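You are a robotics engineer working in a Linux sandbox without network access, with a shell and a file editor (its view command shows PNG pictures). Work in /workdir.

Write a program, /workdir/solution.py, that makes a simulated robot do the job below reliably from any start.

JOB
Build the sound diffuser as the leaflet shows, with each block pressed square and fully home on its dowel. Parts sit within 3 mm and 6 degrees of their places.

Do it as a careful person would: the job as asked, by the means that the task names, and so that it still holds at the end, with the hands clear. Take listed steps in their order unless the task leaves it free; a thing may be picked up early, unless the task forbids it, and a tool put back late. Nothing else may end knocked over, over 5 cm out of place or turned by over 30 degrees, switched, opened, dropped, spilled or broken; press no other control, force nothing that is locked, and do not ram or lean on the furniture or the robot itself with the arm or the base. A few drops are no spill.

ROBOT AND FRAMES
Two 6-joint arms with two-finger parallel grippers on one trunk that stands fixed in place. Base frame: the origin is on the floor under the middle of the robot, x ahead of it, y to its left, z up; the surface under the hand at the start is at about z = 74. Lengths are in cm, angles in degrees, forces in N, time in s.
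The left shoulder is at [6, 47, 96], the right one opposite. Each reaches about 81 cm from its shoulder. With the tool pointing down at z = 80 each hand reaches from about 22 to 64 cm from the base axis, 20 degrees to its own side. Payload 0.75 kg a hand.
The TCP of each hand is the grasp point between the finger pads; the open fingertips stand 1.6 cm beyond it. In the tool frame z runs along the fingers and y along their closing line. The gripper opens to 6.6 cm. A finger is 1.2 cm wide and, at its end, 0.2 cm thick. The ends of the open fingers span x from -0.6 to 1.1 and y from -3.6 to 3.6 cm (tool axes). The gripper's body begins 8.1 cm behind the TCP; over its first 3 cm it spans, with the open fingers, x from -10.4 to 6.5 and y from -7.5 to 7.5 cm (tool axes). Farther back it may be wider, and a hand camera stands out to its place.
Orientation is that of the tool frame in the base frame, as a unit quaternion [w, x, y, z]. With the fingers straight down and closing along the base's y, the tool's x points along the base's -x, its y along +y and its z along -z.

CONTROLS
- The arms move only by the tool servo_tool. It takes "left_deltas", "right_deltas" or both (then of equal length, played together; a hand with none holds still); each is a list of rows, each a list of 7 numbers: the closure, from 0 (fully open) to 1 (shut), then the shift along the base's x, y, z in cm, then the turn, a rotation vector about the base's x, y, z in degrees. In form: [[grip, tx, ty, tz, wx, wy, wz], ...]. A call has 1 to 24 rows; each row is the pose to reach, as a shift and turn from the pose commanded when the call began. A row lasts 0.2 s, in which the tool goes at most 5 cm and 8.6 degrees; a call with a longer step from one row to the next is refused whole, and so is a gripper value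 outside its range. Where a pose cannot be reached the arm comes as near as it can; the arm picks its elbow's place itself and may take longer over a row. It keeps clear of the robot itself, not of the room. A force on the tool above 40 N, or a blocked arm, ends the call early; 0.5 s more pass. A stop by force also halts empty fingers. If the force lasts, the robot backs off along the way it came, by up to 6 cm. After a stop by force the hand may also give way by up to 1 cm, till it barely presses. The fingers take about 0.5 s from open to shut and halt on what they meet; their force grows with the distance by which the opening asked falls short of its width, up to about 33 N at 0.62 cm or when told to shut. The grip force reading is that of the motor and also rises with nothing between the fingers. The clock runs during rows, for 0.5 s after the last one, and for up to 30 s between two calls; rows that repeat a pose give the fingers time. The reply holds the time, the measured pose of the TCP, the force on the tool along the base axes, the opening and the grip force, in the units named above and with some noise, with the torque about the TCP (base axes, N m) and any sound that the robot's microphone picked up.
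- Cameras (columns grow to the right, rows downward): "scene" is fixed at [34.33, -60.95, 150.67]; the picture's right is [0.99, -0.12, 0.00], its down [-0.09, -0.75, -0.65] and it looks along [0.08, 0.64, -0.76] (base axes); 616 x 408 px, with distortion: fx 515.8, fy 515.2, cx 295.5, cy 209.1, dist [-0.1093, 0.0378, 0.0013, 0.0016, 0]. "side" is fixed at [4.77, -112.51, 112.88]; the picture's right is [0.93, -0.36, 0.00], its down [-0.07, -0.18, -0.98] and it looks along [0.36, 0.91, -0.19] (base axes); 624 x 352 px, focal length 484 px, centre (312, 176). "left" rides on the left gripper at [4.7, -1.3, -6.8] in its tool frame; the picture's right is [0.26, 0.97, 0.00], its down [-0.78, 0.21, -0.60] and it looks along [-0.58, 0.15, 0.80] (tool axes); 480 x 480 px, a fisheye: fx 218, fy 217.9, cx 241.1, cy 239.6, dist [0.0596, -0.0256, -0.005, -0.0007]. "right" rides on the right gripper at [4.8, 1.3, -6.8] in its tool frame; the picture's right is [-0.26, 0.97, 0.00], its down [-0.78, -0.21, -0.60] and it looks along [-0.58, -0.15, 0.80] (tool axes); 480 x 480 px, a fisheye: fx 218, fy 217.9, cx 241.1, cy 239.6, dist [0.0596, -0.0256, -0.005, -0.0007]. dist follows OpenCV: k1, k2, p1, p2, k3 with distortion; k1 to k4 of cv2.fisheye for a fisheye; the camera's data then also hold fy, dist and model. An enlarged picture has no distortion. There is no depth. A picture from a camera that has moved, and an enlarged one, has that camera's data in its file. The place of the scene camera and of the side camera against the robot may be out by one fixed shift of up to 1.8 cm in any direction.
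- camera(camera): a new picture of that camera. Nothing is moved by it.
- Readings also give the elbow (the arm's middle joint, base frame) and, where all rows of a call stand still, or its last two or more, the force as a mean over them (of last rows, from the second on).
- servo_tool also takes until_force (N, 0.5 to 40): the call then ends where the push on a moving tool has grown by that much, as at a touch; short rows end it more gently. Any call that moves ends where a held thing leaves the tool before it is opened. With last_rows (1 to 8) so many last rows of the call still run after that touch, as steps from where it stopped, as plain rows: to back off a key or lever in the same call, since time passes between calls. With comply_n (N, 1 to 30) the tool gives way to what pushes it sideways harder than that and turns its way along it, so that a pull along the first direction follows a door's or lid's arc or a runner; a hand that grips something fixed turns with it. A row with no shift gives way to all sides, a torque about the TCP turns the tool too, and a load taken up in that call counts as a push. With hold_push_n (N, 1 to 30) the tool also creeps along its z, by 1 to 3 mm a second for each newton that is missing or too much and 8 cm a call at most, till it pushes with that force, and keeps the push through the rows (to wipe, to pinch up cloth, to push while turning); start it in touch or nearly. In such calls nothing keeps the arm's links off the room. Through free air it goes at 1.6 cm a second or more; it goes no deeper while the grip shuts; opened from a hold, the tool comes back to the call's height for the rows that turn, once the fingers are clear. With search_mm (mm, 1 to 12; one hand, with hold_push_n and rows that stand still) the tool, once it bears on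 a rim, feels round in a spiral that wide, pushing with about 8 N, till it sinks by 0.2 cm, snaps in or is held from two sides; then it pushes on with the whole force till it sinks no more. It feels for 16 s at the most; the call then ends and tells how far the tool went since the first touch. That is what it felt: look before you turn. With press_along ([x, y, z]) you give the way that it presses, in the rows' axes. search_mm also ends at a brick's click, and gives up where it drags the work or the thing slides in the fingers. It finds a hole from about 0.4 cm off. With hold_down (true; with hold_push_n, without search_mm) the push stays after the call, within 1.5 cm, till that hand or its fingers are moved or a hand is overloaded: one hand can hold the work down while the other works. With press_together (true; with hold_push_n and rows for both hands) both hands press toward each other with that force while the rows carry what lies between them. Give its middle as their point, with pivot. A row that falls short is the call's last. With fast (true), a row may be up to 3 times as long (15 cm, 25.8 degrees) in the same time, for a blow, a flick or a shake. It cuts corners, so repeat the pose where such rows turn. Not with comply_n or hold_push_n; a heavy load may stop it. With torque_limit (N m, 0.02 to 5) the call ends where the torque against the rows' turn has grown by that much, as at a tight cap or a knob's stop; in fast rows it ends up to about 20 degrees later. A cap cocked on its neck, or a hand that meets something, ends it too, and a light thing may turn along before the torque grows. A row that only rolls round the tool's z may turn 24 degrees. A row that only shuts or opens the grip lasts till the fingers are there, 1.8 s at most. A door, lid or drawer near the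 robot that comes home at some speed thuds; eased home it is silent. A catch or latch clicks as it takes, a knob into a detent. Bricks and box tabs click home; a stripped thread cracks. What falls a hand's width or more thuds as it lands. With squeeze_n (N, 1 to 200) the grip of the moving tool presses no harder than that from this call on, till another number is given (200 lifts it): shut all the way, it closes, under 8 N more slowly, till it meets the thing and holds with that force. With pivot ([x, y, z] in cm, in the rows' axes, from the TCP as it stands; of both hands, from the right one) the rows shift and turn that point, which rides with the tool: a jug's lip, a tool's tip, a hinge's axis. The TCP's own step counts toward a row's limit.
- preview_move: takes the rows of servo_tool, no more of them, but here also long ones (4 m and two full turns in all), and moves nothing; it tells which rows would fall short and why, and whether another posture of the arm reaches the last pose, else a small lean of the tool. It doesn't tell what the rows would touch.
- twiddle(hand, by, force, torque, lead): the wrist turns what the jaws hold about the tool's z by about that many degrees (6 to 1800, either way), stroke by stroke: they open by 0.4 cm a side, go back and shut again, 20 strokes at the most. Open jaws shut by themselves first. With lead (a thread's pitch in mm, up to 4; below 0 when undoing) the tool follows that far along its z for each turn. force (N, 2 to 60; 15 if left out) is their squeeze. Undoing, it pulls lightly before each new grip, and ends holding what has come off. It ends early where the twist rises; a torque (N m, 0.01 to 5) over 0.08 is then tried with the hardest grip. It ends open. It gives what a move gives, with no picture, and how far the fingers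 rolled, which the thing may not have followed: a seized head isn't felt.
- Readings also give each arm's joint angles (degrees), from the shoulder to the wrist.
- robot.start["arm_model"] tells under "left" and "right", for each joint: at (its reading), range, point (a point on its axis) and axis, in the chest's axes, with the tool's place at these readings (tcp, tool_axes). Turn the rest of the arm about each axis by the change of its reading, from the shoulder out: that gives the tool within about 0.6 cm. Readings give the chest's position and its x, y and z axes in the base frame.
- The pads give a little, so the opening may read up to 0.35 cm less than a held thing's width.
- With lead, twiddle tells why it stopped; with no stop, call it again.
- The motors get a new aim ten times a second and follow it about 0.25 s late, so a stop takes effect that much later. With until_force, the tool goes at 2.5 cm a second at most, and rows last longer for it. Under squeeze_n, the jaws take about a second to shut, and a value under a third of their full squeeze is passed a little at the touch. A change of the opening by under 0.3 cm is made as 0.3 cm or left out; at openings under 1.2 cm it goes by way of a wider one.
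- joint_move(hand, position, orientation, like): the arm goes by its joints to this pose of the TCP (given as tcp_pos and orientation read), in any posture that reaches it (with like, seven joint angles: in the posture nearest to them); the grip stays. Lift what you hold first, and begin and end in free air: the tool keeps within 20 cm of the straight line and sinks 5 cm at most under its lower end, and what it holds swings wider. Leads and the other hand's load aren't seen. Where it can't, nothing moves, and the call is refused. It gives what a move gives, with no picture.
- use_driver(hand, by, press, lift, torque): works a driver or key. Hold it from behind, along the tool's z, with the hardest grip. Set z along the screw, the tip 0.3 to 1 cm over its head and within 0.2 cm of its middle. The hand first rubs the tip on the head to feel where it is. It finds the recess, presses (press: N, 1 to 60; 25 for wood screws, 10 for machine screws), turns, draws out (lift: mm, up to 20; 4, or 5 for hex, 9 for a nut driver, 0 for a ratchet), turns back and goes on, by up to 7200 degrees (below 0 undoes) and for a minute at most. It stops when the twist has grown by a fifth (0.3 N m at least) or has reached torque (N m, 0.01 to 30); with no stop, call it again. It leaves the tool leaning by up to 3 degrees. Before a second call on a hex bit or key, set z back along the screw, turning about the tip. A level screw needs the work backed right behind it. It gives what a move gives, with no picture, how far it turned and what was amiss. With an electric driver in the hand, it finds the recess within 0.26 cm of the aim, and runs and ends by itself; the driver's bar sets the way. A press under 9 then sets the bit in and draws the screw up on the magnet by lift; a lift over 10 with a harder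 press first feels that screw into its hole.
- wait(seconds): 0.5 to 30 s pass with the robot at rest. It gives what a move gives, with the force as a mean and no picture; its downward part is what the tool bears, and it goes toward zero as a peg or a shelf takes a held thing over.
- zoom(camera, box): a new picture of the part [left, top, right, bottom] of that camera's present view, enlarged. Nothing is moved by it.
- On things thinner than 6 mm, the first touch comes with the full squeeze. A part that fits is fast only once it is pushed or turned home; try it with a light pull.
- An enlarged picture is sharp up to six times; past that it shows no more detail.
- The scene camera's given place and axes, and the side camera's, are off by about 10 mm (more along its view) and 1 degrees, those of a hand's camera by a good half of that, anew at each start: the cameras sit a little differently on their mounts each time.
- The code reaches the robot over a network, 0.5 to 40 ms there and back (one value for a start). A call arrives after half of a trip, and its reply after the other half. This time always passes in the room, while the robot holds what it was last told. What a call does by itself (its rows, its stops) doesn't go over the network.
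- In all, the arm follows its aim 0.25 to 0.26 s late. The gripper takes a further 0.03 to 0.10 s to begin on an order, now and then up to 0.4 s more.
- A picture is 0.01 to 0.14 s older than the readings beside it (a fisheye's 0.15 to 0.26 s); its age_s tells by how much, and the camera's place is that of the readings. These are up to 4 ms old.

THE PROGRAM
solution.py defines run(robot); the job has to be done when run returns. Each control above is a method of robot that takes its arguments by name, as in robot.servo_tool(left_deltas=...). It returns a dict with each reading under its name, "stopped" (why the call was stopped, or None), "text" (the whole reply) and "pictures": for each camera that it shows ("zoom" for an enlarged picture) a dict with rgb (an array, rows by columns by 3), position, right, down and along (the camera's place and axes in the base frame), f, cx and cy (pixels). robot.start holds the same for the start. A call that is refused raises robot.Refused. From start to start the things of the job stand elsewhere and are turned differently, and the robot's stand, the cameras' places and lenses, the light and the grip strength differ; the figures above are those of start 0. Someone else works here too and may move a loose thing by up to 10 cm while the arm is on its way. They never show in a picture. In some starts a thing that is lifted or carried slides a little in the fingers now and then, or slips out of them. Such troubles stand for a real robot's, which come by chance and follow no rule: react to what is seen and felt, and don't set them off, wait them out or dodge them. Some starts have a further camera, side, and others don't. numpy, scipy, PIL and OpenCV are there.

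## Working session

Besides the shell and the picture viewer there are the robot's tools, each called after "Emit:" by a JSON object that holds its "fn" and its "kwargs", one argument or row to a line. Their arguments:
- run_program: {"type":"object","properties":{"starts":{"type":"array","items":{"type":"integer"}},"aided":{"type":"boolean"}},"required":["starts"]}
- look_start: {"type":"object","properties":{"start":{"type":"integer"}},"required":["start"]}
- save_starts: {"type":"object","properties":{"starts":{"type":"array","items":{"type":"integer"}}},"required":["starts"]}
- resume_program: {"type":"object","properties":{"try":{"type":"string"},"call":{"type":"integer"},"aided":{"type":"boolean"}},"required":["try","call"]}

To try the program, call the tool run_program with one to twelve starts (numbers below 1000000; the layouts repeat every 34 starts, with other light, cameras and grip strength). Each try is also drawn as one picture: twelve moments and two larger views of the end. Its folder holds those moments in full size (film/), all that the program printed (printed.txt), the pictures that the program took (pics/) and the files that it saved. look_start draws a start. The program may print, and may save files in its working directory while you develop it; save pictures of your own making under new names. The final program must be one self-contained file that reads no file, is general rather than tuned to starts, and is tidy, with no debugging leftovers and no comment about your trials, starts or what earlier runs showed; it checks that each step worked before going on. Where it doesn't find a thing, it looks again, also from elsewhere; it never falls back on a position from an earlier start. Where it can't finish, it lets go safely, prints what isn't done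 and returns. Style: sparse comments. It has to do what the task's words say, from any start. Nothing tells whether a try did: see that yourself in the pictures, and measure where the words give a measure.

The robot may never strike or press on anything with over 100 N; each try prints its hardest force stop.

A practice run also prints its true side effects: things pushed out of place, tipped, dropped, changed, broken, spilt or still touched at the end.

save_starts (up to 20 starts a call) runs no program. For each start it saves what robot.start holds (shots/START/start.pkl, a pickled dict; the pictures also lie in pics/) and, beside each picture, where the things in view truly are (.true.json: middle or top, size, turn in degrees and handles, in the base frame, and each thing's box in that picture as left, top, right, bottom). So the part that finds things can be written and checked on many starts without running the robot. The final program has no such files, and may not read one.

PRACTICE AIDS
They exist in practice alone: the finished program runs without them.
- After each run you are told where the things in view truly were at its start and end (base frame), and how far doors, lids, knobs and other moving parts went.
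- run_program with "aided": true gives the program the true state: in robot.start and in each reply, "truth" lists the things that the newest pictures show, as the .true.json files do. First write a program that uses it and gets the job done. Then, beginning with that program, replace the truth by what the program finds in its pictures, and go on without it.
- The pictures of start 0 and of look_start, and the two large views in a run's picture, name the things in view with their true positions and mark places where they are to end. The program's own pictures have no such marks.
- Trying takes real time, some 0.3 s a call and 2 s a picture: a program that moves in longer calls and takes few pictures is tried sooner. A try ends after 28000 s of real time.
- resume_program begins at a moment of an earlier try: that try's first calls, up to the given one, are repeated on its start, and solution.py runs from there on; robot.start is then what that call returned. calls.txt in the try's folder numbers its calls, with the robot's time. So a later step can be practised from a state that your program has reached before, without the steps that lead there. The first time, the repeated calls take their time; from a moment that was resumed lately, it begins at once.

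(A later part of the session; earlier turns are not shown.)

```bash
cd /workdir/src; sed -n 255,335p b_vision.py; cat c_arm.py
```

```text
class Trace:
    """Points along the visible edges of some things, and the picture's edges found across them."""

    def __init__(self, view, things, boxes, reach):
        eye = view.pose[:3, 3]
        parts = [t.outline(apply(inverse(t.pose), eye)) for t in things]
        owner = np.concatenate([np.full(len(p[0]), i) for i, p in enumerate(parts)])
        local, kinds = np.concatenate([p[0] for p in parts]), np.concatenate([p[1] for p in parts])
        poses = np.array([t.pose for t in things])[owner]
        world = np.einsum("eij,ekj->eki", poses[:, :3, :3], local)
        world[:, :2] += poses[:, None, :3, 3]
        facing = np.einsum("ekj,ej->ek", world[:, 2:], eye - world[:, 0]) > 0
        sight = unit(world[:, :2] - eye)
        length = norm(sight[:, 0] - sight[:, 1]) * view.focal[0]
        spacing = 4.0 * max(1.0, view.focal[0] / 400) ** 0.5
        counts = np.where(facing.any(1) & (length > 1.0), np.clip(length / spacing, 1, 40), 0).astype(int)
        edge = np.repeat(np.arange(len(counts)), counts)
        share = (np.arange(len(edge)) - (np.cumsum(counts) - counts)[edge] + 0.5) / counts[edge]
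        points = world[edge, 0] + share[:, None] * (world[edge, 1] - world[edge, 0])
        keep = view.is_clear(view.project(points))
        keep[keep] = ~hidden(points[keep], eye, boxes)
        edge, share, points = edge[keep], share[keep], points[keep]
        pixels = view.project(points)
        tangent = unit(view.project(points + 0.01 * unit(world[edge, 1] - world[edge, 0])) - pixels)
        normal = tangent[:, ::-1] * [1, -1]
        outward = unit(world[edge, 2]) + unit(world[edge, 3])
        flip = ((view.project(points + 0.01 * outward) - pixels) * normal).sum(1) < 0
        normal[flip] *= -1
        self.view, self.owner, self.kinds, self.edge = view, owner[edge], kinds[edge], edge
        self.local = local[edge, 0] + share[:, None] * (local[edge, 1] - local[edge, 0])
        self.pixels, self.normal, self.crease = pixels, normal, facing.all(1)[edge]
        self.search(tangent, reach)

    def search(self, tangent, reach):
        view, count = self.view, len(self.pixels)
        steps = np.arange(-reach - 3, reach + 3.1, 0.5)
        line = self.pixels[:, None] + steps[:, None] * self.normal[:, None]
        sideways = np.where(self.kinds == 0, 0.7, 1.3)[:, None, None] * tangent[:, None]
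        rgb = sum(view.pick(view.rgb, line + k * sideways) for k in (-1, 0, 1)) / 3
        slope = norm(rgb[:, 4:] - rgb[:, :-4])[:, 3:-3]
        logs = np.log(rgb + 10)
        change = (logs[:, 10:] - logs[:, :-10])
        contrast = np.hypot(change.mean(-1), 2 * change.std(-1))
        own = view.share(self.kinds, line)
        inside, outside = own[:, :-10], own[:, 10:]
        fits = np.where(self.crease[:, None], 0.4 * inside * outside, inside * (1 - 0.8 * outside))
        darker = inside * np.where(self.crease[:, None], 0.3, np.where(change.mean(-1) > 0, 1.0, 0.15))
        fits = np.where((self.kinds == NEUTRAL)[:, None], darker, fits)
        sharp = slope / (rgb[:, 5:-5].mean(-1) + 15)
        score = np.minimum(np.minimum(contrast, 1.5 * sharp) / 0.35, 1) * (0.04 + fits)
        clear = view.is_clear(line)
        score *= clear[:, :-10] & clear[:, 10:]
        left, middle, right = slope[:, :-2], slope[:, 1:-1], slope[:, 2:]
        score = score[:, 1:-1] * ((middle >= left) & (middle > right))
        offset = steps[6:-6] + 0.25 * np.clip((right - left) / np.maximum(2 * middle - left - right, 1e-6), -1, 1)
        best = np.argsort(-score, axis=1)[:, :4]
        rows = np.arange(count)[:, None]
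        self.offsets, self.scores = offset[rows, best], score[rows, best]

    def residuals(self, things, width):
        """For each point: its place, the way to the likeliest picture edge, and the weight of that."""
        poses = np.array([t.pose for t in things])[self.owner]
        points = np.einsum("eij,ej->ei", poses[:, :3, :3], self.local) + poses[:, :3, 3]
        moved = ((self.view.project(points) - self.pixels) * self.normal).sum(1)
        gaps = self.offsets - moved[:, None]
        weights = self.scores / (1 + (gaps / width) ** 2) ** 2
        best = weights.argmax(1)[:, None]
        return points, np.take_along_axis(gaps, best, 1)[:, 0], np.take_along_axis(weights, best, 1)[:, 0]

    def support(self, things, width=1.5):
        """Per thing: the number of visible outline points and the share of them that the picture bears out."""
        _, gaps, weights = self.residuals(things, width)
        outline = ~self.crease
        count = np.bincount(self.owner[outline], minlength=len(things))
        good = np.bincount(self.owner[outline], np.minimum(weights[outline] / 0.3, 1), len(things))
        return count, good / np.maximum(count, 1)


def adjust(views, things, movers, covariance, schedule, others=(), moved=None):
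    """Shifts the movers till the edges of the things meet those in the pictures.


# ---------------------------------------------------------------- arms

UPPER, BEND, FOREARM, HAND = 30.594, 11.31, 30.0, 19.97
LOW = np.array([-110, -50, 23, -135, 12, -166.0])
HIGH = np.array([110, 68, 150, 135, 121, 166.0])
OPEN, PINCH, NARROW = 6.6, 5.0, 1.6  # openings: in full, for going round a block and for pressing on one
PAD, TIP = 0.9, 1.7  # from the TCP to the middle of the pads and to their ends
# Sections of a finger in the tool frame: z, half width, and its inner and outer face beyond half the gap.
FINGER = np.array([[TIP, 0.6, 0.0, 0.2], [-3.4, 2.35, 0.35, 2.55], [-5.3, 3.3, 0.5, 3.0],
                   [-6.5, 3.0, 0.6, 3.0], [-8.1, 2.1, 0.7, 2.9]])
# Middles and half sizes in the tool frame: rail, camera, motor, bracket and wrist.
BODY = np.array([[[0, 0, -9.6], [2.3, 7.5, 1.5]], [[5.4, 0, -7.6], [1.1, 2.4, 1]], [[0, 0, -14], [2.6, 2, 3.5]],
                 [[-8.7, 0, -12.6], [3, 2.1, 2.2]], [[0, 0, -20], [4, 4, 4]]])
# How far each joint rests from its command after it has turned backward and forward.
LAG = np.array([[0.17, 2.65, 0.58, 0.15, 0.32, 0.17], [-0.17, 0.33, -0.18, -0.15, -0.12, -0.17]])
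STIFFNESS = np.array([3.5, 3.5, 5.0, 1.5, 1.5, 1.5])  # N m per degree


def tool_pose(joints, base):
    q = np.moveaxis(joints, -1, 0)
    waist = rz(q[0])
    forearm = waist @ ry(q[1] + q[2])
    tool = forearm @ rz(q[3]) @ ry(q[4]) @ rz(q[5])
    return frame(tool, base + UPPER * (waist @ ry(q[1] + BEND))[..., 2] + FOREARM * forearm[..., 2] + HAND * tool[..., 2])


def joint_angles(pose, base):
    """The posture with the elbow up; out of reach, the elbow comes out straight."""
    reach = pose[..., :3, 3] - HAND * pose[..., :3, 2] - base
    bend = np.arccos(np.clip((norm(reach) ** 2 - UPPER ** 2 - FOREARM ** 2) / (2 * UPPER * FOREARM), -1, 1))
    lean = np.arctan2(norm(reach[..., :2]), reach[..., 2])
    shoulder = np.degrees(lean - np.arctan2(FOREARM * np.sin(bend), UPPER + FOREARM * np.cos(bend))) - BEND
    elbow = np.degrees(bend) + BEND
    w = np.swapaxes(rz(heading(reach)) @ ry(shoulder + elbow), -1, -2) @ pose[..., :3, :3]
    wrist = np.degrees([np.arctan2(w[..., 1, 2], w[..., 0, 2]), np.arccos(np.clip(w[..., 2, 2], -1, 1)),
                        np.arctan2(w[..., 2, 1], -w[..., 2, 0])])
    return np.stack([heading(reach), shoulder, elbow, *wrist], -1)


def pointing(bearing, tilt, roll=0.0):
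    """Fingers down and leaning by tilt toward the bearing; at roll 0 the camera is on the near side."""
    return rz(bearing) @ ry(180 - np.asarray(tilt)) @ rz(roll)


def finger_sections(gap):
    return np.array([[[[x, side * (gap / 2 + y), z] for x in (-half, half) for y in (inner, outer)]
                      for z, half, inner, outer in FINGER] for side in (-1, 1)])


class Halted(Exception):
    """A step did not go as planned."""


class Arm:
    """One arm: its readings, its calibration and its moves, which make up for the joints' friction."""
    size = 15
    PRIOR = spread(1.5, 0.5, 0.5, 3.5, 1.2, 3, 0.7, 0.7, 0.7, 0.6, 0.6, 0.6, 0.45, 0.45, 0.35)
    DRIFT = PRIOR * 0.004 ** 2

    def __init__(self, robot, side):
        self.robot, self.side = robot, side
        self.sign = 1 if side == "right" else -1
        self.base = np.array([6.0, -47.0 * self.sign, 96.0])
        self.error = np.zeros(self.size)  # joint offsets, base shift, camera mount
        self.slack = np.eye(4)  # what the newest picture showed beyond the calibration
        self.lag = LAG.copy()
        self.opening, self.load, self.grey, self.oriented = OPEN, None, None, False
        self.read(robot.start)
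        self.command, self.adrift = self.joints - self.lag[1], True
        self.mount = inverse(tool_pose(self.joints, self.base)) @ View(robot.start["pictures"][side]).pose

    def read(self, reply):
        w, x, y, z = reply[self.side + "_orientation"]
        pose = frame(Rotation.from_quat([x, y, z, w]).as_matrix(), reply[self.side + "_tcp_pos"])
        self.joints = joint_angles(pose, self.base)
        self.gap = reply[self.side + "_finger_gap"]
        self.force = np.array(reply.get(self.side + "_mean force", reply[self.side + "_wrist_force"]))

    def nudge(self, step):
        self.error = self.error + step

    def forward(self, joints):
        return self.slack @ tool_pose(joints + self.error[:6], self.base + self.error[6:9])

    def solve(self, pose):
        return joint_angles(inverse(self.slack) @ pose, self.base + self.error[6:9]) - self.error[:6]

    def reaches(self, pose, spare=0.0):
        joints = self.solve(pose)
        return ((joints > LOW + spare) & (joints < HIGH - spare)).all(-1)

    @property
    def pose(self):
        return self.forward(self.joints)

    def lens_pose(self):
        return nudged(self.mount, self.error[9:])

    def lens_slopes(self):
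        """How the camera's pose depends on the calibration."""
        here, columns = self.pose @ self.lens_pose(), []
        for step in 1e-3 * np.eye(self.size):
            self.nudge(step)
            columns.append(between(here, self.pose @ self.lens_pose()) / 1e-3)
            self.nudge(-step)
        return np.transpose(columns)

    def picture(self, box=None):
        if box is None:
            return View(self.robot.camera(camera=self.side)["pictures"][self.side])
        return View(self.robot.zoom(camera=self.side, box=[int(v) for v in box])["pictures"]["zoom"])

    def send(self, commands):
        """Plays joint commands as rows, with more between them where a step is too long."""
        commands, k = [self.command, *commands], 1
        while k < len(commands):
            step = between(*tool_pose(np.array(commands[k - 1:k + 1]), self.base))
            if norm(step[:3]) > 4.8 or norm(step[3:]) > 8.3:
                commands.insert(k, (commands[k - 1] + commands[k]) / 2)
            else:
                k += 1
        for first in range(0, len(commands) - 1, 24):
            part = np.array(commands[first:first + 25])
            start, *poses = tool_pose(part, self.base)
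            rows = [[float(1 - self.opening / OPEN), *map(float, between(start, pose))] for pose in poses]
            reply = self.robot.servo_tool(**{self.side + "_deltas": rows})
            self.read(reply)
            self.command = part[-1]
            if reply["stopped"] or "out of reach" in reply["text"]:
                self.command, self.adrift = self.joints, True
                raise Halted(reply["stopped"] or "a pose is out of reach")
            if self.load and not self.holds():
                raise Halted("the block has left the fingers")

    def holds(self):
        return SIDE - 0.5 < self.gap < SIDE + 0.5

    def anchor(self):
        """Makes the commanded pose known again; for free air."""
        if self.adrift:
            self.command = self.joints - self.lag[0]
            pose = tool_pose(self.command, self.base)
            x, y, z, w = map(float, Rotation.from_matrix(pose[:3, :3]).as_quat())
            self.read(self.robot.joint_move(hand=self.side, position=pose[:3, 3].tolist(), orientation=[w, x, y, z]))
            self.adrift = False

    def follow(self, path, pace=1.0, learn=True):
        """Goes smoothly along a path of postures."""
        path = np.vstack([self.joints, path])
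        poses = tool_pose(path, self.base)
        turns = Rotation.from_matrix(poses[1:, :3, :3] @ poses[:-1, :3, :3].transpose(0, 2, 1)).magnitude()
        effort = np.maximum(norm(np.diff(poses[:, :3, 3], axis=0)) / 3.6, np.degrees(turns) / 6.5) / pace
        effort = np.r_[0, np.cumsum(effort + 1e-6)]
        parts = int(effort[-1] / 17) + 1
        count = int(1.15 * effort[-1] / parts) + 3
        ramp = min(2.5, count / 2)
        speed = np.minimum(np.minimum(np.arange(count) + 0.8, count - np.arange(count) - 0.6) / ramp, 1)
        for part in range(parts):
            marks = (part + np.cumsum(speed) / speed.sum()) * effort[-1] / parts
            self.pursue(np.transpose([np.interp(marks, effort, q) for q in path.T]), learn)

    def pursue(self, postures, learn):
        at, command, run, commands = self.joints, self.command, np.zeros(6), []
        for posture in postures:
            step = np.where(np.abs(posture - at) > 0.025, posture - at, 0)
            run = np.where(step * run < 0, step, run + step)
            command = np.where(step == 0, command, posture - np.where(step > 0, self.lag[1], self.lag[0]))
            commands.append(command)
            at = at + step
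        self.send(commands + [command])
        if learn and not self.adrift:
            for way, moved in enumerate((run < -0.25, run > 0.25)):
                seen = np.clip(self.joints - command, LAG[way] - 0.6, LAG[way] + 0.6)
                self.lag[way] += 0.25 * moved * (seen - self.lag[way])

    def line(self, pose, pace=0.5, learn=True):
        steps = np.linspace(0, 1, 13)[1:, None] * between(self.pose, pose)
        self.follow(self.solve(nudged(self.pose, steps)), pace, learn)

    def settle(self, pose, point=(0, 0, 0), tolerance=0.1, tries=2):
        """Corrects what is left of the error at a point of the tool frame."""
        for _ in range(tries):
            miss = (apply(pose, point) - apply(self.pose, point)) * [1, 1, 0.5]
            if norm(miss) < tolerance and norm(between(self.pose, pose)[3:]) < 0.4 + 3 * tolerance:
                break
            self.line(pose)

    def press(self, pose, point, force, sway=0.0):
        """Pushes a point of the tool frame down from the pose with about that force, circling with a force of sway."""
        posture = self.solve(pose)
        slopes = (self.forward(posture + 0.01 * np.eye(6)) - pose)[:, :3] @ [*point, 1] / 0.01
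        give = slopes.T * np.degrees(0.01) / STIFFNESS
        share = np.clip(0.5 + (posture - force * give[2] - self.joints) / 0.2, 0, 1)
        command = posture - force * give[2] - (self.lag[0] + share * (self.lag[1] - self.lag[0]))
        circle = sway * rz(np.arange(0, 720 * (sway > 0), 51.0))[..., 0] @ give
        self.send([*np.linspace(self.command, command, 5)[1:], *(command + circle), command])

    def grip(self, opening):
        if opening != self.opening:
            self.opening = opening
            self.send([self.command])
```

```bash
cd /workdir/src; cat d_map.py
```

```text
# ---------------------------------------------------------------- the map

JITTER = spread(0.06, 0.06, 0.06, 0.15, 0.15, 0.15)
SURE = 3.0  # log odds at which a hole's place counts as known


class Map:
    """The board, the blocks and the arms' calibrations, refined together with every picture."""

    def __init__(self, arms):
        self.arms, self.members = arms, list(arms)
        self.covariance = block_diag(*[a.PRIOR for a in arms])
        self.board, self.blocks, self.lost = None, [], []
        self.dice = np.random.default_rng(1)
        self.usable, self.grey, self.area = None, None, np.ones(GRID.shape[:2], np.uint8)
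        self.bounds = (-66.0, 66.0, 66.0)  # right, left and far

    def things(self):
        return [self.board] * (self.board is not None) + [b for b in self.blocks if b.carrier not in self.arms]

    def terrain(self):
        return Terrain(self.things(), self.bounds)

    def loose(self):
        return [b for b in self.blocks if b.carrier is None]

    def seated(self):
        return [b for b in self.blocks if b.cell]

    def strays(self):
        """The loose blocks that lie on the board."""
        local = inverse(self.board.pose)
        return [b for b in self.loose() if (np.abs(apply(local, b.points())[:, :2]).max(1) < OUTER - 0.5).any()]

    def pending(self):
        return [c for c in CELLS if c not in [b.cell for b in self.seated()]]

    def complete(self):
        return self.board is not None and self.board.trust > 0.9 and all(len(self.known(k)) >= COUNT[k] for k in STEPS)

    def cell_under(self, block):
        """The cell of its colour whose dowel a block has been put on, if any."""
        pose = inverse(self.board.pose) @ block.pose
        for cell in self.pending():
            offset = pose[:3, 3] - seat_pose(block.kind, cell)[:3, 3]
            if PLAN[cell[0]][cell[1]] == block.kind and norm(offset[:2]) < 0.6 and offset[2] < 0.9 and abs(pose[2, 2]) > 0.99:
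                return cell
        return None

    def known(self, kind):
        return [b for b in self.blocks if b.kind == kind and b.trust > 0.9]

    def span(self, member):
        first = sum(m.size for m in self.members[:self.members.index(member)])
        return slice(first, first + member.size)

    def forget(self, member):
        if member in self.members:
            span = self.span(member)
            self.covariance = np.delete(np.delete(self.covariance, span, 0), span, 1)
            self.members.remove(member)

    def loosen(self, member, covariance):
        self.forget(member)
        self.members.append(member)
        self.covariance = block_diag(self.covariance, covariance)

    def drop(self, block):
        self.forget(block)
        self.blocks.remove(block)
        self.lost += [block.pose[:3, 3]] * block.proven

    def calibrated(self, arm):
        return self.covariance[self.span(arm), self.span(arm)].diagonal()[9:11].max() < 0.22 ** 2

    def look(self, arm):
        """Takes a picture with the hand's camera and brings the map up to date with it."""
        view = arm.picture()
        arm.slack = np.eye(4)
        view.pose, view.support = arm.lens_pose(), {}
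        pieces = [np.vstack(piece) for finger in finger_sections(arm.gap) for piece in zip(finger, finger[1:])]
        for piece in pieces + [BODY[0, 0] + CORNERS * BODY[0, 1] * [1, 0.2, 1] + [0, y, 0.7] for y in range(-6, 7, 3)]:
            view.cover(view.clear, piece, 0, 5 if self.calibrated(arm) else 20)
        view.pose = arm.pose @ arm.lens_pose()
        if arm.grey is None:
            arm.grey = table_hue(view)
        view.classify(arm.grey)
        if arm.load:
            self.see_load(arm, view)
        if arm.oriented or self.orient(arm, view):
            self.track(arm, view)
            arm.slack = view.pose @ inverse(arm.pose @ arm.lens_pose())
            self.judge(arm, view)
        return view

    def orient(self, arm, view):
        """Takes the first bearings of a hand's camera from the board."""
        pose = find_board(view, self.board and self.board.pose, self.seated())
        if pose is None:
            return False
        if self.board is None:
            self.board = Board(frame(rz(heading(pose[:3, 0])), [*pose[:2, 3], TABLE]))
            self.loosen(self.board, resting(10, 30))
        quarters = round(heading((inverse(pose) @ self.board.pose)[:3, 0]) / 90)
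        view.pose = self.board.pose @ inverse(pose @ frame(rz(90.0 * quarters))) @ view.pose
        arm.oriented = True
        return True

    def see_load(self, arm, view):
        """Measures how the block sits in the fingers, then masks it."""
        load, others = arm.load, self.things()
        axes, best, load.seen = block_diag(*[arm.pose[:3, :3]] * 2), load.pose, 0.25
        for errors in (spread(0.3, 0.1, 0.3, 1.5, 3, 1.5), spread(1.2, 0.15, 1.2, 3, 16, 3), spread(2.5, 0.2, 2.5, 3, 45, 3)):
            twin, wide = Block(load.kind, load.pose), errors[0, 0] > 1
            if wide:
                twin.nudge(best_step(view, [twin], others, twin, axes @ errors @ axes.T))
            seen = fit(view, twin, others, axes @ errors @ axes.T, 10)
            if seen > load.seen + 0.15:
                best, load.seen = twin.pose, seen
            if load.seen > 0.8:
                break
        load.pose = best
        face = EndFace(view, load, [b for t in others for b in t.boxes()])
        if face.shown and load.seen > 0.7 and load.hole_odds < SURE:
            load.weigh_hole(face.evidence(view))
        view.cover(view.clear, load.corners(), 0, 4)

    def track(self, arm, view):
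        for member in self.members:
            self.covariance[self.span(member), self.span(member)] += member.DRIFT
        expected, slopes = arm.pose @ arm.lens_pose(), arm.lens_slopes()
        own = slopes @ self.covariance[self.span(arm), self.span(arm)] @ slopes.T + JITTER
        things, schedule = self.things(), (7, 3)
        if own.diagonal()[3:].max() > 0.6 ** 2:
            schedule = (12, 7, 3)
            if np.allclose(view.pose, expected):
                view.nudge(best_step(view, things, (), view, own))
        traces, _ = adjust([view], things, [view], own, schedule, moved=between(expected, view.pose))
        support = self.support(traces[0], things, 2.0)
        self.review_board(view, *support[self.board])
        self.review_blocks(view, support)
        things, shared = self.things(), slopes @ self.covariance[self.span(arm)]
        joint = np.block([[own, shared], [shared.T, self.covariance]])
        moved = np.r_[between(expected, view.pose), np.zeros(len(self.covariance))]
        traces, joint = adjust([view], things, [view] + self.members, joint, (5, 2), moved=moved)
        self.covariance = (joint[6:, 6:] + joint[6:, 6:].T) / 2
        view.support = self.support(traces[0], things, 1.5)

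    def support(self, trace, things, width):
        """For each thing: how many of its outline's points show and the share borne out; the board's with its blocks."""
        count, seen = trace.support(things, width)
        whole = count * [t is self.board or t.carrier is self.board for t in things]
        return {**dict(zip(things, zip(count, seen))), self.board: (whole.sum(), whole @ seen / max(whole.sum(), 1))}

    def review_board(self, view, count, seen):
        """Looks for the board if it is not where the map has it."""
        if count > 60 and seen < 0.5 or self.board.trust < 0:
            pose = find_board(view, self.board.pose, self.seated())
            if pose is not None and pose[2, 2] > 0.998 and abs(pose[2, 3] - TABLE) < 1:
                self.board.pose = frame(rz(heading(pose[:3, 0])), [*pose[:2, 3], TABLE])
                self.board.plate_odds[:], self.board.trust = 0, 0.0
                self.loosen(self.board, resting(2, 5))

    def review_blocks(self, view, support):
        """Looks for blocks that the map lacks or has somewhere else."""
        doubtful = [b for b in self.loose() if support[b][0] > 12 and support[b][1] < 0.8]
        for kind in STEPS:
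            known = [t for t in self.things() if t not in doubtful]
            lacking = len([b for b in self.known(kind) if b not in doubtful]) < COUNT[kind]
            found = [(*f, resting(10, 30)) for f in find_blocks(view, kind, known, self.area) if lacking or f[1] > 0.8]
            if self.usable is not None and len(self.known(kind)) < COUNT[kind] and not any(f[1] > 0.85 for f in found):
                seats = [self.board.pose @ seat_pose(kind, (r, c)) for r, c in self.pending() if PLAN[r][c] == kind]
                strays = find_stray(view, kind, known, self.area, seats, self.dice)
                found += [(*f, spread(2, 2, 2, 15, 15, 15)) for f in strays]
            for block, seen, errors in found:
                rivals = [b for b in self.loose() if overlap(block, b) or overlap(b, block)]
                if any(seen < support[b][1] + 0.1 for b in rivals):
                    continue
                for rival in rivals:
                    alike = rival.pose[:3, 2] @ block.pose[:3, 2]
                    if rival.kind == kind and abs(alike) > 0.9:
                        block.weigh_hole(np.sign(alike) * min(rival.hole_odds, 2))
                        block.trust = min(rival.trust, 1)
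                    self.drop(rival)
                self.blocks.append(block)
                self.loosen(block, errors)
                support[block] = (0, seen)

    def judge(self, arm, view):
        """Weighs what the picture says about each thing, the places of the holes and the bare table."""
        board, boxes = self.board, [b for t in self.things() for b in t.boxes()]
        for thing in [board] + self.loose():
            count, seen = view.support[thing]
            vote = np.interp(seen, [0.3, 0.55, 0.8], [-1.5, 0, 0.8]) * np.clip((count - 8) / 20, 0, 1)
            thing.trust = np.clip(thing.trust + vote, -1, 2.5)
            thing.proven |= bool(thing.trust > 0.9)
        if view.support[board][1] > 0.6 and not self.seated():
            board.plate_odds += plate_evidence(view, board.pose, boxes)
            quarters = board.plate_odds.argmax()
            board.pose, board.plate_odds = board.pose @ frame(rz(90.0 * quarters)), np.roll(board.plate_odds, -quarters)
        for block in self.loose():
            if block.trust < 0:
                self.drop(block)
            elif view.support[block][1] > 0.65 and block.hole_odds < SURE:
                self.see_hole(arm, view, block, boxes)

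    def see_hole(self, arm, view, block, boxes):
        face = EndFace(view, block, boxes)
        if face.shown:
            if face.span * view.focal[0] < 7:
                middle = np.clip(view.project(face.points.mean((0, 1))), 35, np.array(view.clear.shape[::-1]) - 36)
                pose, view = view.pose, arm.picture([*middle - 35, *middle + 35])
                view.pose = pose
            block.weigh_hole(face.evidence(view))

    def stake_out(self, views):
        """Settles what may be used of the table: the wide bare stretch that the job's things lie on."""
        things = [t for t in self.things() if t.trust > 0.9]
        own = np.max([footprint(t.corners(), 0.75) for t in things], axis=0)
        far = max([60.0] + [t.corners()[:, 0].max() + 1.5 for t in things])
        bare, grey, gaudy = np.uint8(sum(table_votes(view, things) for view in views) > 0)
        rows = (grey | own).sum(1)
        bare = shrunk(grown(bare | own, 1.0), 1.0) & (own | 1 - gaudy)
        _, spots = cv2.connectedComponents(1 - bare)
        bare[np.bincount(spots.ravel())[spots] * MESH ** 2 < 12] = 1
        bare[:np.argmax(rows > 0.5 * rows.max()) + 2] = bare[GRID[..., 0] > far] = 0
        _, parts = cv2.connectedComponents(shrunk(np.pad(bare, 1), 6.0)[1:-1, 1:-1] | footprint(self.board.corners()))
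        self.usable = grown(np.uint8(parts == parts[on_grid(self.board.pose[:3, 3])]), 6.0) & bare | own
        self.grey, self.area = grown(grey, 0.5) | own, grown(self.usable, 6.0)
        across = GRID[0, self.usable.any(0), 1]
        self.bounds = (across.min(), across.max(), far)
        self.lost.clear()


def table_votes(view, things):
    """For each point of the grid that the picture shows: 1 or -1 for bare, for grey, and for near something gaudy."""
    pixels, covered = view.project(GRID), np.zeros_like(view.clear)
    for thing in things:
        view.cover(covered, thing.corners(), 1, 4)
    near = view.is_clear(pixels) & (norm(GRID - view.pose[:3, 3]) < 45) & (view.pick(covered, pixels) == 0)
    grey = view.pick(view.shares[NEUTRAL], pixels) > 0.5
    if (near & grey).sum() < 1000:
        return np.zeros((3,) + near.shape)
    light, hue, wood = view.pick(view.rgb[..., 1], pixels), view.pick(view.chroma(), pixels), np.array(HUES["wood"][0])
    lit, hue = light > 0.35 * np.median(light[near & grey]), hue - np.median(hue[near & grey], axis=0)
    odd = norm(hue - np.clip(hue @ wood / (wood @ wood), 0, 1.3)[..., None] * wood)
    gaudy = grown(np.uint8(near & lit & (odd > 0.2)), 1.0) > 0
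    return near * (2.0 * np.array([lit & (odd < 0.12), lit & grey, gaudy]) - 1)


def table_hue(view):
    """The hue of the grey table, from the lighter half of what lies before the robot."""
    points = ground(1.0).reshape(-1, 3)
    pixels = view.project(points[(np.abs(points[:, :2] - [47, 0]) < [15, 18]).all(1)])
    pixels = pixels[view.is_clear(pixels)]
    light = view.pick(view.rgb, pixels)[:, 1]
    return np.median(view.pick(view.chroma(), pixels)[light >= np.median(light)], axis=0)
```

```bash
cd /workdir/src; cat e_plan.py
```

```text
# ---------------------------------------------------------------- planning

STEEPEST = np.cos(np.radians(61))
SPINS = frame(rz(90.0 * np.arange(4)))
STAND = (17.5, 88.5)  # front and top of the robot's own stand
# From a shoulder to a cell, within which a block can be lifted over its neighbours and lowered with ease.
COMFORT = {"cream": 60.0, "teal": 59.5, "orange": 58.0, "brown": 56.0}


class Terrain:
    """The height of all that a hand or its load may meet; what lies beyond the bounds is taken to be tall."""

    def __init__(self, things, bounds):
        (right, left, far), x, y = bounds, GRID[..., 0], GRID[..., 1]
        aside = np.clip(2 * (np.maximum(right - y, y - left) - 8), 0, 14)
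        heights = np.float32(TABLE + np.maximum(2 * (x - far), aside))
        boxes = [box for thing in things for box in thing.boxes()]
        for board in [t for t in things if t.kind == "board"]:
            half = np.array([DOWEL_RADIUS, DOWEL_RADIUS, DOWEL_TOP / 2])
            boxes += [(board.pose @ frame(origin=d + half[2] * EZ), half) for d in board.dowels]
        for pose, half in boxes:
            rows, columns = on_grid(apply(pose, CORNERS * half))
            patch = np.s_[rows.min():rows.max() + 1, columns.min():columns.max() + 1]
            start, run = apply(inverse(pose), GRID[patch]), np.where(np.abs(pose[2, :3]) < 1e-9, 1e-9, pose[2, :3])
            a, b = (-half - start) / run, (half - start) / run
            enter, leave = np.minimum(a, b).max(-1), np.maximum(a, b).min(-1)
            heights[patch] = np.maximum(heights[patch], TABLE + leave * (enter < leave))
        self.layers = {0: heights}

    def clearance(self, poses, points, *radii):
        """For each radius: how far the points of each pose stay above all that lies within it."""
        out = np.zeros((len(radii), len(poses)))
        for first in range(0, len(poses), 4000):
            world = carried(poses[first:first + 4000], points)
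            index = on_grid(world)
            for k, radius in enumerate(radii):
                if radius not in self.layers:
                    self.layers[radius] = grown(self.layers[0], radius)
                heights = np.where(world[..., 0] < STAND[0] + radius, STAND[1], self.layers[radius][index])
                out[k, first:first + 4000] = (world[..., 2] - heights).min(-1)
        return out


def carried(poses, points):
    """The points as each of the poses places them."""
    rows = np.float32(poses[:, :3]).reshape(-1, 4) @ np.float32(np.c_[points, np.ones(len(points))]).T
    return rows.reshape(len(poses), 3, len(points)).transpose(0, 2, 1)


def finger_points(opening):
    out = []
    for z in (TIP, 0.8, -0.2, -1.5, -3.4, -5.3):
        half, inner, outer = (np.interp(-z, -FINGER[:, 0], column) for column in FINGER.T[1:])
        out += [[x, side * (opening / 2 + y), z] for side in (-1, 1) for x in (-half, half) for y in (inner, outer)]
    return np.array(out)


BODY_POINTS = np.vstack([middle + lattice(half, (2, 2 + 2 * (half[1] > 5), 2)) for middle, half in BODY])


def hand_points(arm):
    points = [BODY_POINTS, finger_points(arm.gap)]
    if arm.load:
        points.append(apply(arm.load.local, lattice(arm.load.half, (3, 3, 5))))
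    return np.vstack(points)


def hold_cost(arm, tools, terrain, opening=PINCH, rise=4.0, caution=0.0):
    """How awkward it is to have the hand at each pose and to leave it upward; infinite if that can't be."""
    cost = np.full(len(tools), np.inf)
    use = np.flatnonzero(norm(tools[:, :3, 3] - HAND * tools[:, :3, 2] - arm.base) < UPPER + FOREARM + 1)
    joints = np.stack([arm.solve(shifted(tools[use], h * EZ)) for h in (0, rise)])
    spare = np.minimum(joints - LOW, HIGH - joints).min(0)
    keep = spare.min(-1) > max(0.5 + 8 * caution, 0.1)
    use, spare = use[keep], spare[keep]
    tight, easy = terrain.clearance(tools[use], finger_points(opening + 4 * caution), 0.25, 0.75)
    close, far = terrain.clearance(tools[use], BODY_POINTS, 1.0, 2.5)
    tilt = np.degrees(np.arccos(np.clip(-tools[use, 2, 2], -1, 1)))
    value = (0.6 * (np.clip(1 - spare / 14, 0, 1) ** 2).sum(-1) + 0.25 * (tilt / 45) ** 3
             + 0.3 * np.clip(0.8 - easy, 0, 1) + 0.3 * np.clip(1 - far / 2, 0, 1))
    cost[use] = np.where((tight > 0.25 + caution) & (close > 0.6 + 2 * caution), value, np.inf)
    return cost


def grasp_frames(lean, spot, twist=np.eye(3)):
    """The tool in a block's frame: fingers leaning from its axis by lean, the pads at spot."""
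    turn = ry(180 - lean) @ twist
    return frame(turn, spot - PAD * turn[..., 2])


def grasp_classes(kind):
    """Rows of lean and of the pads' place along the block."""
    reach = LENGTH[kind] / 2 - 1.2
    shares = (0.0, 0.5, 1.0) if reach > 1 else (1.0,)
    return np.unique([(lean, share * reach * end + 0.0) for lean in range(-180, 180, 15) for share in shares
                      for end in (-1, 1) if end * np.cos(np.radians(lean)) > -0.01], axis=0)


def strain(kind, tools, poses):
    """The cost of the block's weight twisting it in the fingers."""
    lever = norm((tools[..., :3, 3] + PAD * tools[..., :3, 2] - poses[..., :3, 3])[..., :2])
    return 0.5 * (lever * LENGTH[kind] / 42) ** 2


def skyline(world, cell):
    """How far above its seat a block has to be to pass over what stands round the cell."""
    near = [b.length for b in world.seated() if np.abs(np.subtract(b.cell, cell)).max() == 1]
    return max(near + [DOWEL_TOP - FLOOR])


def distances(arms, points):
    return np.array([norm(points[..., :2] - arm.base[:2]) for arm in arms])


class Plan:
    """The cheapest chains of regrasps that bring a block of one kind to one of the cells.

    With no cells, the block goes out of the way: off the reserved area, and handy for a board at the goal.
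    """

    def __init__(self, world, kind, cells=(), reserved=0, goal=None, without=()):
        self.world, self.kind, self.cells, self.errand = world, kind, cells, (cells, reserved, goal)
        self.things = [t for t in world.things() if t not in without]
        self.terrain = Terrain(self.things, world.bounds)
        self.classes = grasp_classes(kind)
        self.grasps = grasp_frames(self.classes[:, 0], self.classes[:, 1:] * EZ)
        self.places, self.place_cost = self.free_places(reserved)
        tables = {arm: self.costs(arm, self.places, self.grasps, 0.1).min(1) for arm in world.arms}
        seats = {arm: self.seat_costs(arm, self.grasps, 0.1).min((0, 1), initial=np.inf) for arm in world.arms}
        self.onward = np.full(len(self.places), np.inf) if cells else self.parking_costs(tables, goal)
        for _ in range(5):
            rest = (self.place_cost + self.onward)[:, None]
            self.held = {arm: np.minimum(seats[arm], (tables[arm] + rest).min(0, initial=np.inf)) for arm in tables}
            if cells:
                self.onward = 1 + np.min([(tables[arm] + self.held[arm]).min(1) for arm in tables], axis=0)

    def free_places(self, reserved):
        world, half = self.world, np.array([SIDE, SIDE, LENGTH[self.kind]]) / 2
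        blocked = (1 - world.usable * (world.grey if self.kind == "cream" else 1)) | reserved
        spots = ground(3.0).reshape(-1, 3) + np.r_[world.dice.uniform(-1.5, 1.5, 2), 0]
        spots = spots[(distances(world.arms, spots).min(0) < 61) & (np.abs(spots[:, 1]) < 54) & (blocked[on_grid(spots)] == 0)]
        yaws = np.arange(0, 360, 30) + world.dice.uniform(0, 30)
        turns = np.concatenate([rz(yaws[:3]), rz(yaws) @ ry(90)])
        places = frame(turns, spots[:, None] + (np.abs(turns[:, 2]) @ half)[:, None] * EZ).reshape(-1, 4, 4)
        points = lattice(half, (3, 3, 2 + int(half[2])))
        places = places[~grown(blocked, 1.25)[on_grid(carried(places, points))].any(1)]
        crowded = self.terrain.clearance(places, points, 1.25, 2.5, 4.0) < -0.5
        room = MESH * cv2.distanceTransform(world.usable, cv2.DIST_L2, 3)[on_grid(carried(places, points))].min(1)
        fringe = np.maximum(1 - room / (2 * (places[:, 2, 3] - TABLE) + 1), 0)
        cost = 0.15 * crowded[1] + 0.1 * crowded[2] + 0.6 * fringe + 0.004 * norm(places[:, :3, 3] - world.board.pose[:3, 3])
        return places[~crowded[0]], cost[~crowded[0]]

    def parking_costs(self, tables, goal):
        """Prefers low blocks that the arm nearest to the goal takes up again with ease."""
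        arms, goal = self.world.arms, self.world.board.pose[:3, 3] if goal is None else goal
        easiest = tables[arms[distances(arms, goal).argmin()]][:, np.abs(self.classes[:, 0]) < 50].min(1)
        return 0.5 * np.minimum(easiest, 2) + 0.2 * (self.places[:, 2, 3] - TABLE)

    def costs(self, arm, poses, grasps, caution=0.0, rise=4.0):
        """For each pose of the block, quarter turn about its axis and grasp."""
        options = (SPINS[:, None] @ grasps).reshape(-1, 4, 4)
        rising = np.einsum("pj,gjk->pgk", poses[:, 2, :3], options[:, :3, 1:3])
        near = norm(poses[:, :2, 3] - arm.base[:2]) < 75
        steep = rising[..., 1] < -STEEPEST - min(caution, 0)
        pose, option = np.nonzero(steep & (np.abs(rising[..., 0]) < 0.6) & near[:, None])
        tools, cost = poses[pose] @ options[option], np.full(rising.shape[:2], np.inf)
        cost[pose, option] = hold_cost(arm, tools, self.terrain, PINCH, rise, caution) + strain(self.kind, tools, poses[pose])
        return cost.reshape(len(poses), 4, len(grasps))

    def seat_costs(self, arm, grasps, caution):
        """For each cell, quarter turn and grasp; the camera sees best from a little below the fingers' line."""
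        lean = np.degrees(np.arctan2(grasps[:, 0, 2], -grasps[:, 2, 2]) * np.sign(grasps[:, 1, 1]))
        depth = LENGTH[self.kind] / 2 - (grasps[:, 2, 3] + PAD * grasps[:, 2, 2])
        extra = 0.3 * ((lean - 12) / 18) ** 2 + 0.25 * np.maximum(depth - 1.5, 0)
        seats = [self.costs(arm, self.seat(c)[None], grasps, caution, skyline(self.world, c) + 1.5)[0] for c in self.cells]
        return np.reshape(seats, (len(seats), 4, len(grasps))) + np.where(np.abs(lean - 12) < 40 - 30 * caution, extra, np.inf)

    def seat(self, cell):
        return self.world.board.pose @ seat_pose(self.kind, cell)

    def destination(self, arm):
        """For the block in the hand: the cost, the pose to bring it to and the cell, if that is its seat."""
        block, grasp = arm.load, inverse(arm.load.local)[None]
        options = [(np.inf, None, None)]
        if len(self.places):
            rest = 0.5 + self.place_cost + np.minimum(self.onward, 20) + block.setbacks(self.places)
            cost = self.costs(arm, self.places, grasp, -0.05)[..., 0] + rest[:, None]
            place, spin = np.unravel_index(cost.argmin(), cost.shape)
            options.append((cost.min(), self.places[place] @ SPINS[spin], None))
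        if self.cells and block.hole_odds >= SURE:
            seats = np.array([self.seat(c) for c in self.cells])
            cost = self.seat_costs(arm, grasp, -0.1)[..., 0] + block.setbacks(seats)[:, None]
            cell, spin = np.unravel_index(cost.argmin(), cost.shape)
            options.append((cost.min(), seats[cell] @ SPINS[spin], self.cells[cell]))
        return min(options, key=lambda o: o[0])

    def pickup(self, block, obstacles=()):
        """The best way to take up a block: its cost, the arm, the tool in the block's frame and the opening."""
        terrain = Terrain([*self.things, *obstacles], self.world.bounds)
        best = (np.inf, None, None, None)
        for crooked in (False, True):
            angles = (0, -14, 14, -27, 27) if crooked else (0,)
            variants = np.array(list(itertools.product(range(len(self.classes)), (0, 0.5, 1.0), angles, angles)))
            classes, back, tip, twist = variants[:, 0].astype(int), *variants.T[1:]
            lean, along = self.classes[classes].T
            spot = np.clip(along[:, None] * EZ - back[:, None] * ry(180 - lean)[..., 2], 0.9 - block.half, block.half - 0.9)
            askew = np.hypot(tip, twist)
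            extra = 0.15 * back + np.where(askew > 32, np.inf, (askew > 0) * 1.3 + (askew / 20) ** 2)
            grasps = (SPINS[:, None] @ grasp_frames(lean, spot, rx(tip) @ rz(twist))).reshape(-1, 4, 4)
            tools, opening = block.pose @ grasps, OPEN if crooked else PINCH
            for arm in self.world.arms:
                cost = np.tile(self.held[arm][classes] + extra, 4) + strain(self.kind, tools, block.pose)
                use = np.flatnonzero((cost < best[0]) & (tools[:, 2, 2] < -STEEPEST) & (np.abs(tools[:, 2, 1]) < 0.6))
                cost = cost[use] + hold_cost(arm, tools[use], terrain, opening) + block.setbacks(tools[use], True)
                cost += 0.0006 * np.abs(arm.solve(tools[use]) - arm.joints).max(-1, initial=0)
                if cost.min(initial=np.inf) < best[0]:
                    best = (cost.min(), arm, grasps[use[cost.argmin()]], opening)
            if best[0] < 4:
                break
        return best

    def easiest(self, blocks):
        return min([(self.pickup(b)[0], b) for b in blocks] + [(np.inf, None)], key=lambda o: o[0])


def board_slide(world, gain):
    """The shift that brings the free cells within easy reach, or None if none is better by that gain."""
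    board, blocks, cells = world.board, world.loose(), world.pending()
    shifts = np.array([(x, y, 0) for x in np.arange(-27, 10, 1.0) for y in np.arange(-25, 26, 1.0)])
    still = norm(shifts).argmin()
    middles = apply(board.pose, [cell_centre(c) for c in cells]) + shifts[:, None]
    excess = distances(world.arms, middles) - [COMFORT[PLAN[r][c]] for r, c in cells]
    cost = 1.5 * np.maximum(excess.min(0), 0).max(1)
    if cost[still] < gain:
        return None
    outline = carried(shifted(board.pose, shifts), lattice([OUTER + 2.0, OUTER + 2.0, 0], (16, 16, 1)))
    off = (1 - world.usable)[on_grid(outline)] | (outline[..., 0] < GRID[0, 0, 0])
    cost += 0.4 * np.maximum(off.sum(1) - 4, 0) * (np.arange(len(shifts)) != still)
    for k, arm in enumerate(world.arms):
        for kind in STEPS:
            own = sum(b.kind == kind and distances(world.arms, b.pose[:3, 3])[1 - k] > 64 for b in blocks)
            served = (excess[k] < 2) @ np.array([PLAN[r][c] == kind for r, c in cells], float)
            cost += 0.4 * np.maximum(own - served, 0)
    ways = unit(board.dowels[norm(board.dowels) > 5] @ board.pose[:3, :3].T)
    cost += 0.06 * norm(shifts) * (1 + 3 * np.arccos(np.clip(unit(shifts) @ ways.T, -1, 1)).min(1))
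    room = ((distances(world.arms, GRID) < 60) * world.usable).sum((1, 2)) + 1
    bother = {b: 0.8 * room.max() / room[distances(world.arms, b.pose[:3, 3]).argmin()] + 3 * b.stuck for b in blocks}
    order = np.argsort(cost)[:200]
    total = cost[order] + [sum(bother[b] for b in in_the_way(world, shifts[k])) for k in order]
    best = order[total.argmin()]
    return shifts[best] if best != still and cost[best] < cost[still] - gain / 2 else None


def swept(board, shift, margin):
    return footprint(np.vstack([board.corners(), board.corners() + shift]), margin)


def in_the_way(world, shift, margin=1.0):
    lead = 2.0 * unit(shift)
    area = swept(Board(shifted(world.board.pose, lead)), shift - lead, margin)
    return [b for b in world.loose() if area[on_grid(b.points())].any()]


def board_handle(world, shift):
    """For pulling the board by a dowel or a seated block that leads the way: arm, tool pose and width, or None."""
    board, terrain, best = world.board, world.terrain(), (np.inf, None)
    grips = [(c, DOWEL_TOP - 0.3, 2 * DOWEL_RADIUS, 15) for c in world.pending()]
    for cell, height, width, step in grips + [(b.cell, FLOOR + b.length - 1.2, SIDE, 90) for b in world.seated()]:
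        turns = (rz(np.arange(0, 360, step))[:, None] @ ry(180 - np.array([-15, 0, 15, 30, 45]))).reshape(-1, 3, 3)
        tools = board.pose @ frame(turns, cell_centre(cell) + height * EZ - PAD * turns[..., 2])
        offset = board.pose[:3, :3] @ cell_centre(cell)
        astray = 0.5 * norm(np.cross(offset, unit(shift))) - 0.3 * offset @ unit(shift)
        for arm in world.arms:
            cost = astray + hold_cost(arm, tools, terrain, width + 1.6)
            cost[~(arm.reaches(shifted(tools, shift), 3) & arm.reaches(shifted(tools, shift + 4 * EZ), 3))] = np.inf
            if cost.min() < best[0]:
                best = (cost.min(), (arm, tools[cost.argmin()], width))
    return best[1]


def touching(point):
    """Poses of the tool with the lowest edge of both fingertips at the point's height, and their tilts."""
    bearings, tilts = np.reshape(np.meshgrid(np.arange(0, 360, 15.0), np.arange(-60, 61, 10.0)), (2, -1))
    turns = pointing(bearings, tilts)
    return frame(turns, point - TIP * turns[..., 2] + FINGER[0, 1] * np.abs(turns[:, 2, :1]) * EZ), tilts


def nudging(plan, block):
    """A push on a side of the block that leaves it easier to take: arm, first pose, stroke and outcome; or None.

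    The plan is one without that block.
    """
    world, best = plan.world, (np.inf, None)
    level = [k for k in range(3) if abs(block.pose[2, k]) < 0.2]
    sides = [(a, b, sign) for a, b in itertools.permutations(level, 2) for sign in (-1, 1)]
    for (a, b, sign), share, size in itertools.product(sides, (-0.7, 0, 0.7), (0.55, 1.0)):
        way, lever = -sign * block.pose[:3, a], share * block.half[b] * block.pose[:3, b]
        inertia, length = (block.half[a] ** 2 + block.half[b] ** 2) / 3, size * (2.0 + block.half[b] / 2)
        step = np.r_[inertia * way, np.degrees(np.cross(lever, way))] * length / (inertia + lever @ lever)
        twin = Block(block.kind, nudged(block.pose, step))
        if not world.area[on_grid(twin.corners())].all() or plan.terrain.clearance(np.eye(4)[None], twin.points(), 0.25) < -1.5:
            continue
        start = block.pose[:3, 3] + lever - (block.half[a] + 2.2) * way
        tools, stroke = touching(np.r_[start[:2], TABLE + 2.0])[0], (length + 1.5) * way
        before, after = (Terrain([*plan.things, t], world.bounds) for t in (block, twin))
        cost = np.array([hold_cost(arm, tools, before, NARROW) + hold_cost(arm, shifted(tools, stroke - 1.5 * way), after, NARROW)
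                         + np.where(arm.reaches(shifted(tools, stroke)), 0, np.inf) for arm in world.arms])
        if cost.min() < np.inf:
            wrists = twin.pose[:3, 3] + np.outer([-17, 17], twin.pose[:3, 2])
            total = cost.min() + min(plan.pickup(twin, [twin])[0], 15) + 0.3 * distances(world.arms, wrists).min()
            arm, option = np.unravel_index(cost.argmin(), cost.shape)
            choice = (total + world.dice.uniform(), (world.arms[arm], tools[option], stroke, twin.pose))
            best = min(best, choice, key=lambda o: o[0])
    return best[1]


def tamping(world, block):
    """The arm, and the tool in the block's frame, for pressing on its top with the fingertips; or None."""
    tools, tilts = touching(block.pose[:3, 3] + block.half[2] * EZ)
    terrain = Terrain([t for t in world.things() if t is not block], world.bounds)
    cost = np.array([hold_cost(arm, tools, terrain, NARROW, 3.0, 0.1) + (tilts / 30) ** 2
                     + 0.003 * np.abs(arm.solve(tools) - arm.joints).max(-1) for arm in world.arms])
    arm, option = np.unravel_index(cost.argmin(), cost.shape)
    return (world.arms[arm], inverse(block.pose) @ tools[option]) if cost.min() < np.inf else None


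def viewpoint(world, arms, point, axis=None):
    """An arm and a new pose from which its camera sees the point, if an axis is given rather along that; or None."""
    dice, terrain, options = world.dice, world.terrain(), []
    boxes = [box for thing in world.things() for box in thing.boxes()]
    for arm in arms:
        turns = pointing(heading(point - arm.base) + dice.normal(0, 40, 900), dice.uniform(0, 55, 900), dice.uniform(-180, 180, 900))
        aims = apply(arm.lens_pose(), dice.uniform([-11, -12, 20], [11, -2, 28], (900, 3)))
        if arm.load:
            aims = np.where(hidden(aims, arm.lens_pose()[:3, 3], [(arm.load.local, arm.load.half + 1)])[:, None], 0, aims)
        tools = frame(turns, point - (turns @ aims[..., None])[..., 0])
        tools = tools[arm.reaches(tools, 4) & (terrain.clearance(tools, hand_points(arm), 2.5)[0] > 4)]
        for tool in tools[:30]:
            eye = (tool @ arm.lens_pose())[:3, 3]
            way = unit(eye - point)
            cost = 0.004 * np.abs(arm.solve(tool) - arm.joints).max() + dice.uniform(0, 0.6)
            if axis is not None:
                cost += 3 * hidden((point + 7 * way)[None], eye, boxes)[0] - 3 * abs(way @ axis)
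            options.append((cost, arm, tool))
    return min(options, key=lambda o: o[0])[1:] if options else None


def route(arm, goal, terrain):
    """A path of postures to the goal, raised at the shoulder as far as the terrain asks."""
    share = np.linspace(0, 1, 41)[:, None]
    direct, points = arm.joints + share * (goal - arm.joints), hand_points(arm)
    ends = terrain.clearance(arm.forward(direct[[0, -1]]), points, 1.5)[0]
    wanted, best = min(1.5, ends.min() - 0.2), (-np.inf, None)
    for lift in (0, 2, 4, 6, 9, 12, 16, 20, 25):
        for ramp in (3, 8, 40):
            path = direct - lift * np.minimum(ramp * np.minimum(share, 1 - share), 1) * np.eye(6)[1]
            dense = path[:-1] + np.linspace(0, 1, 4)[1:, None, None] * np.diff(path, axis=0)
            clear = terrain.clearance(arm.forward(dense.reshape(-1, 6)), points, 1.5).min()
            if clear >= wanted:
                return path[1:]
            best = max(best, (clear, path[1:]), key=lambda b: b[0])
    return best[1]
```

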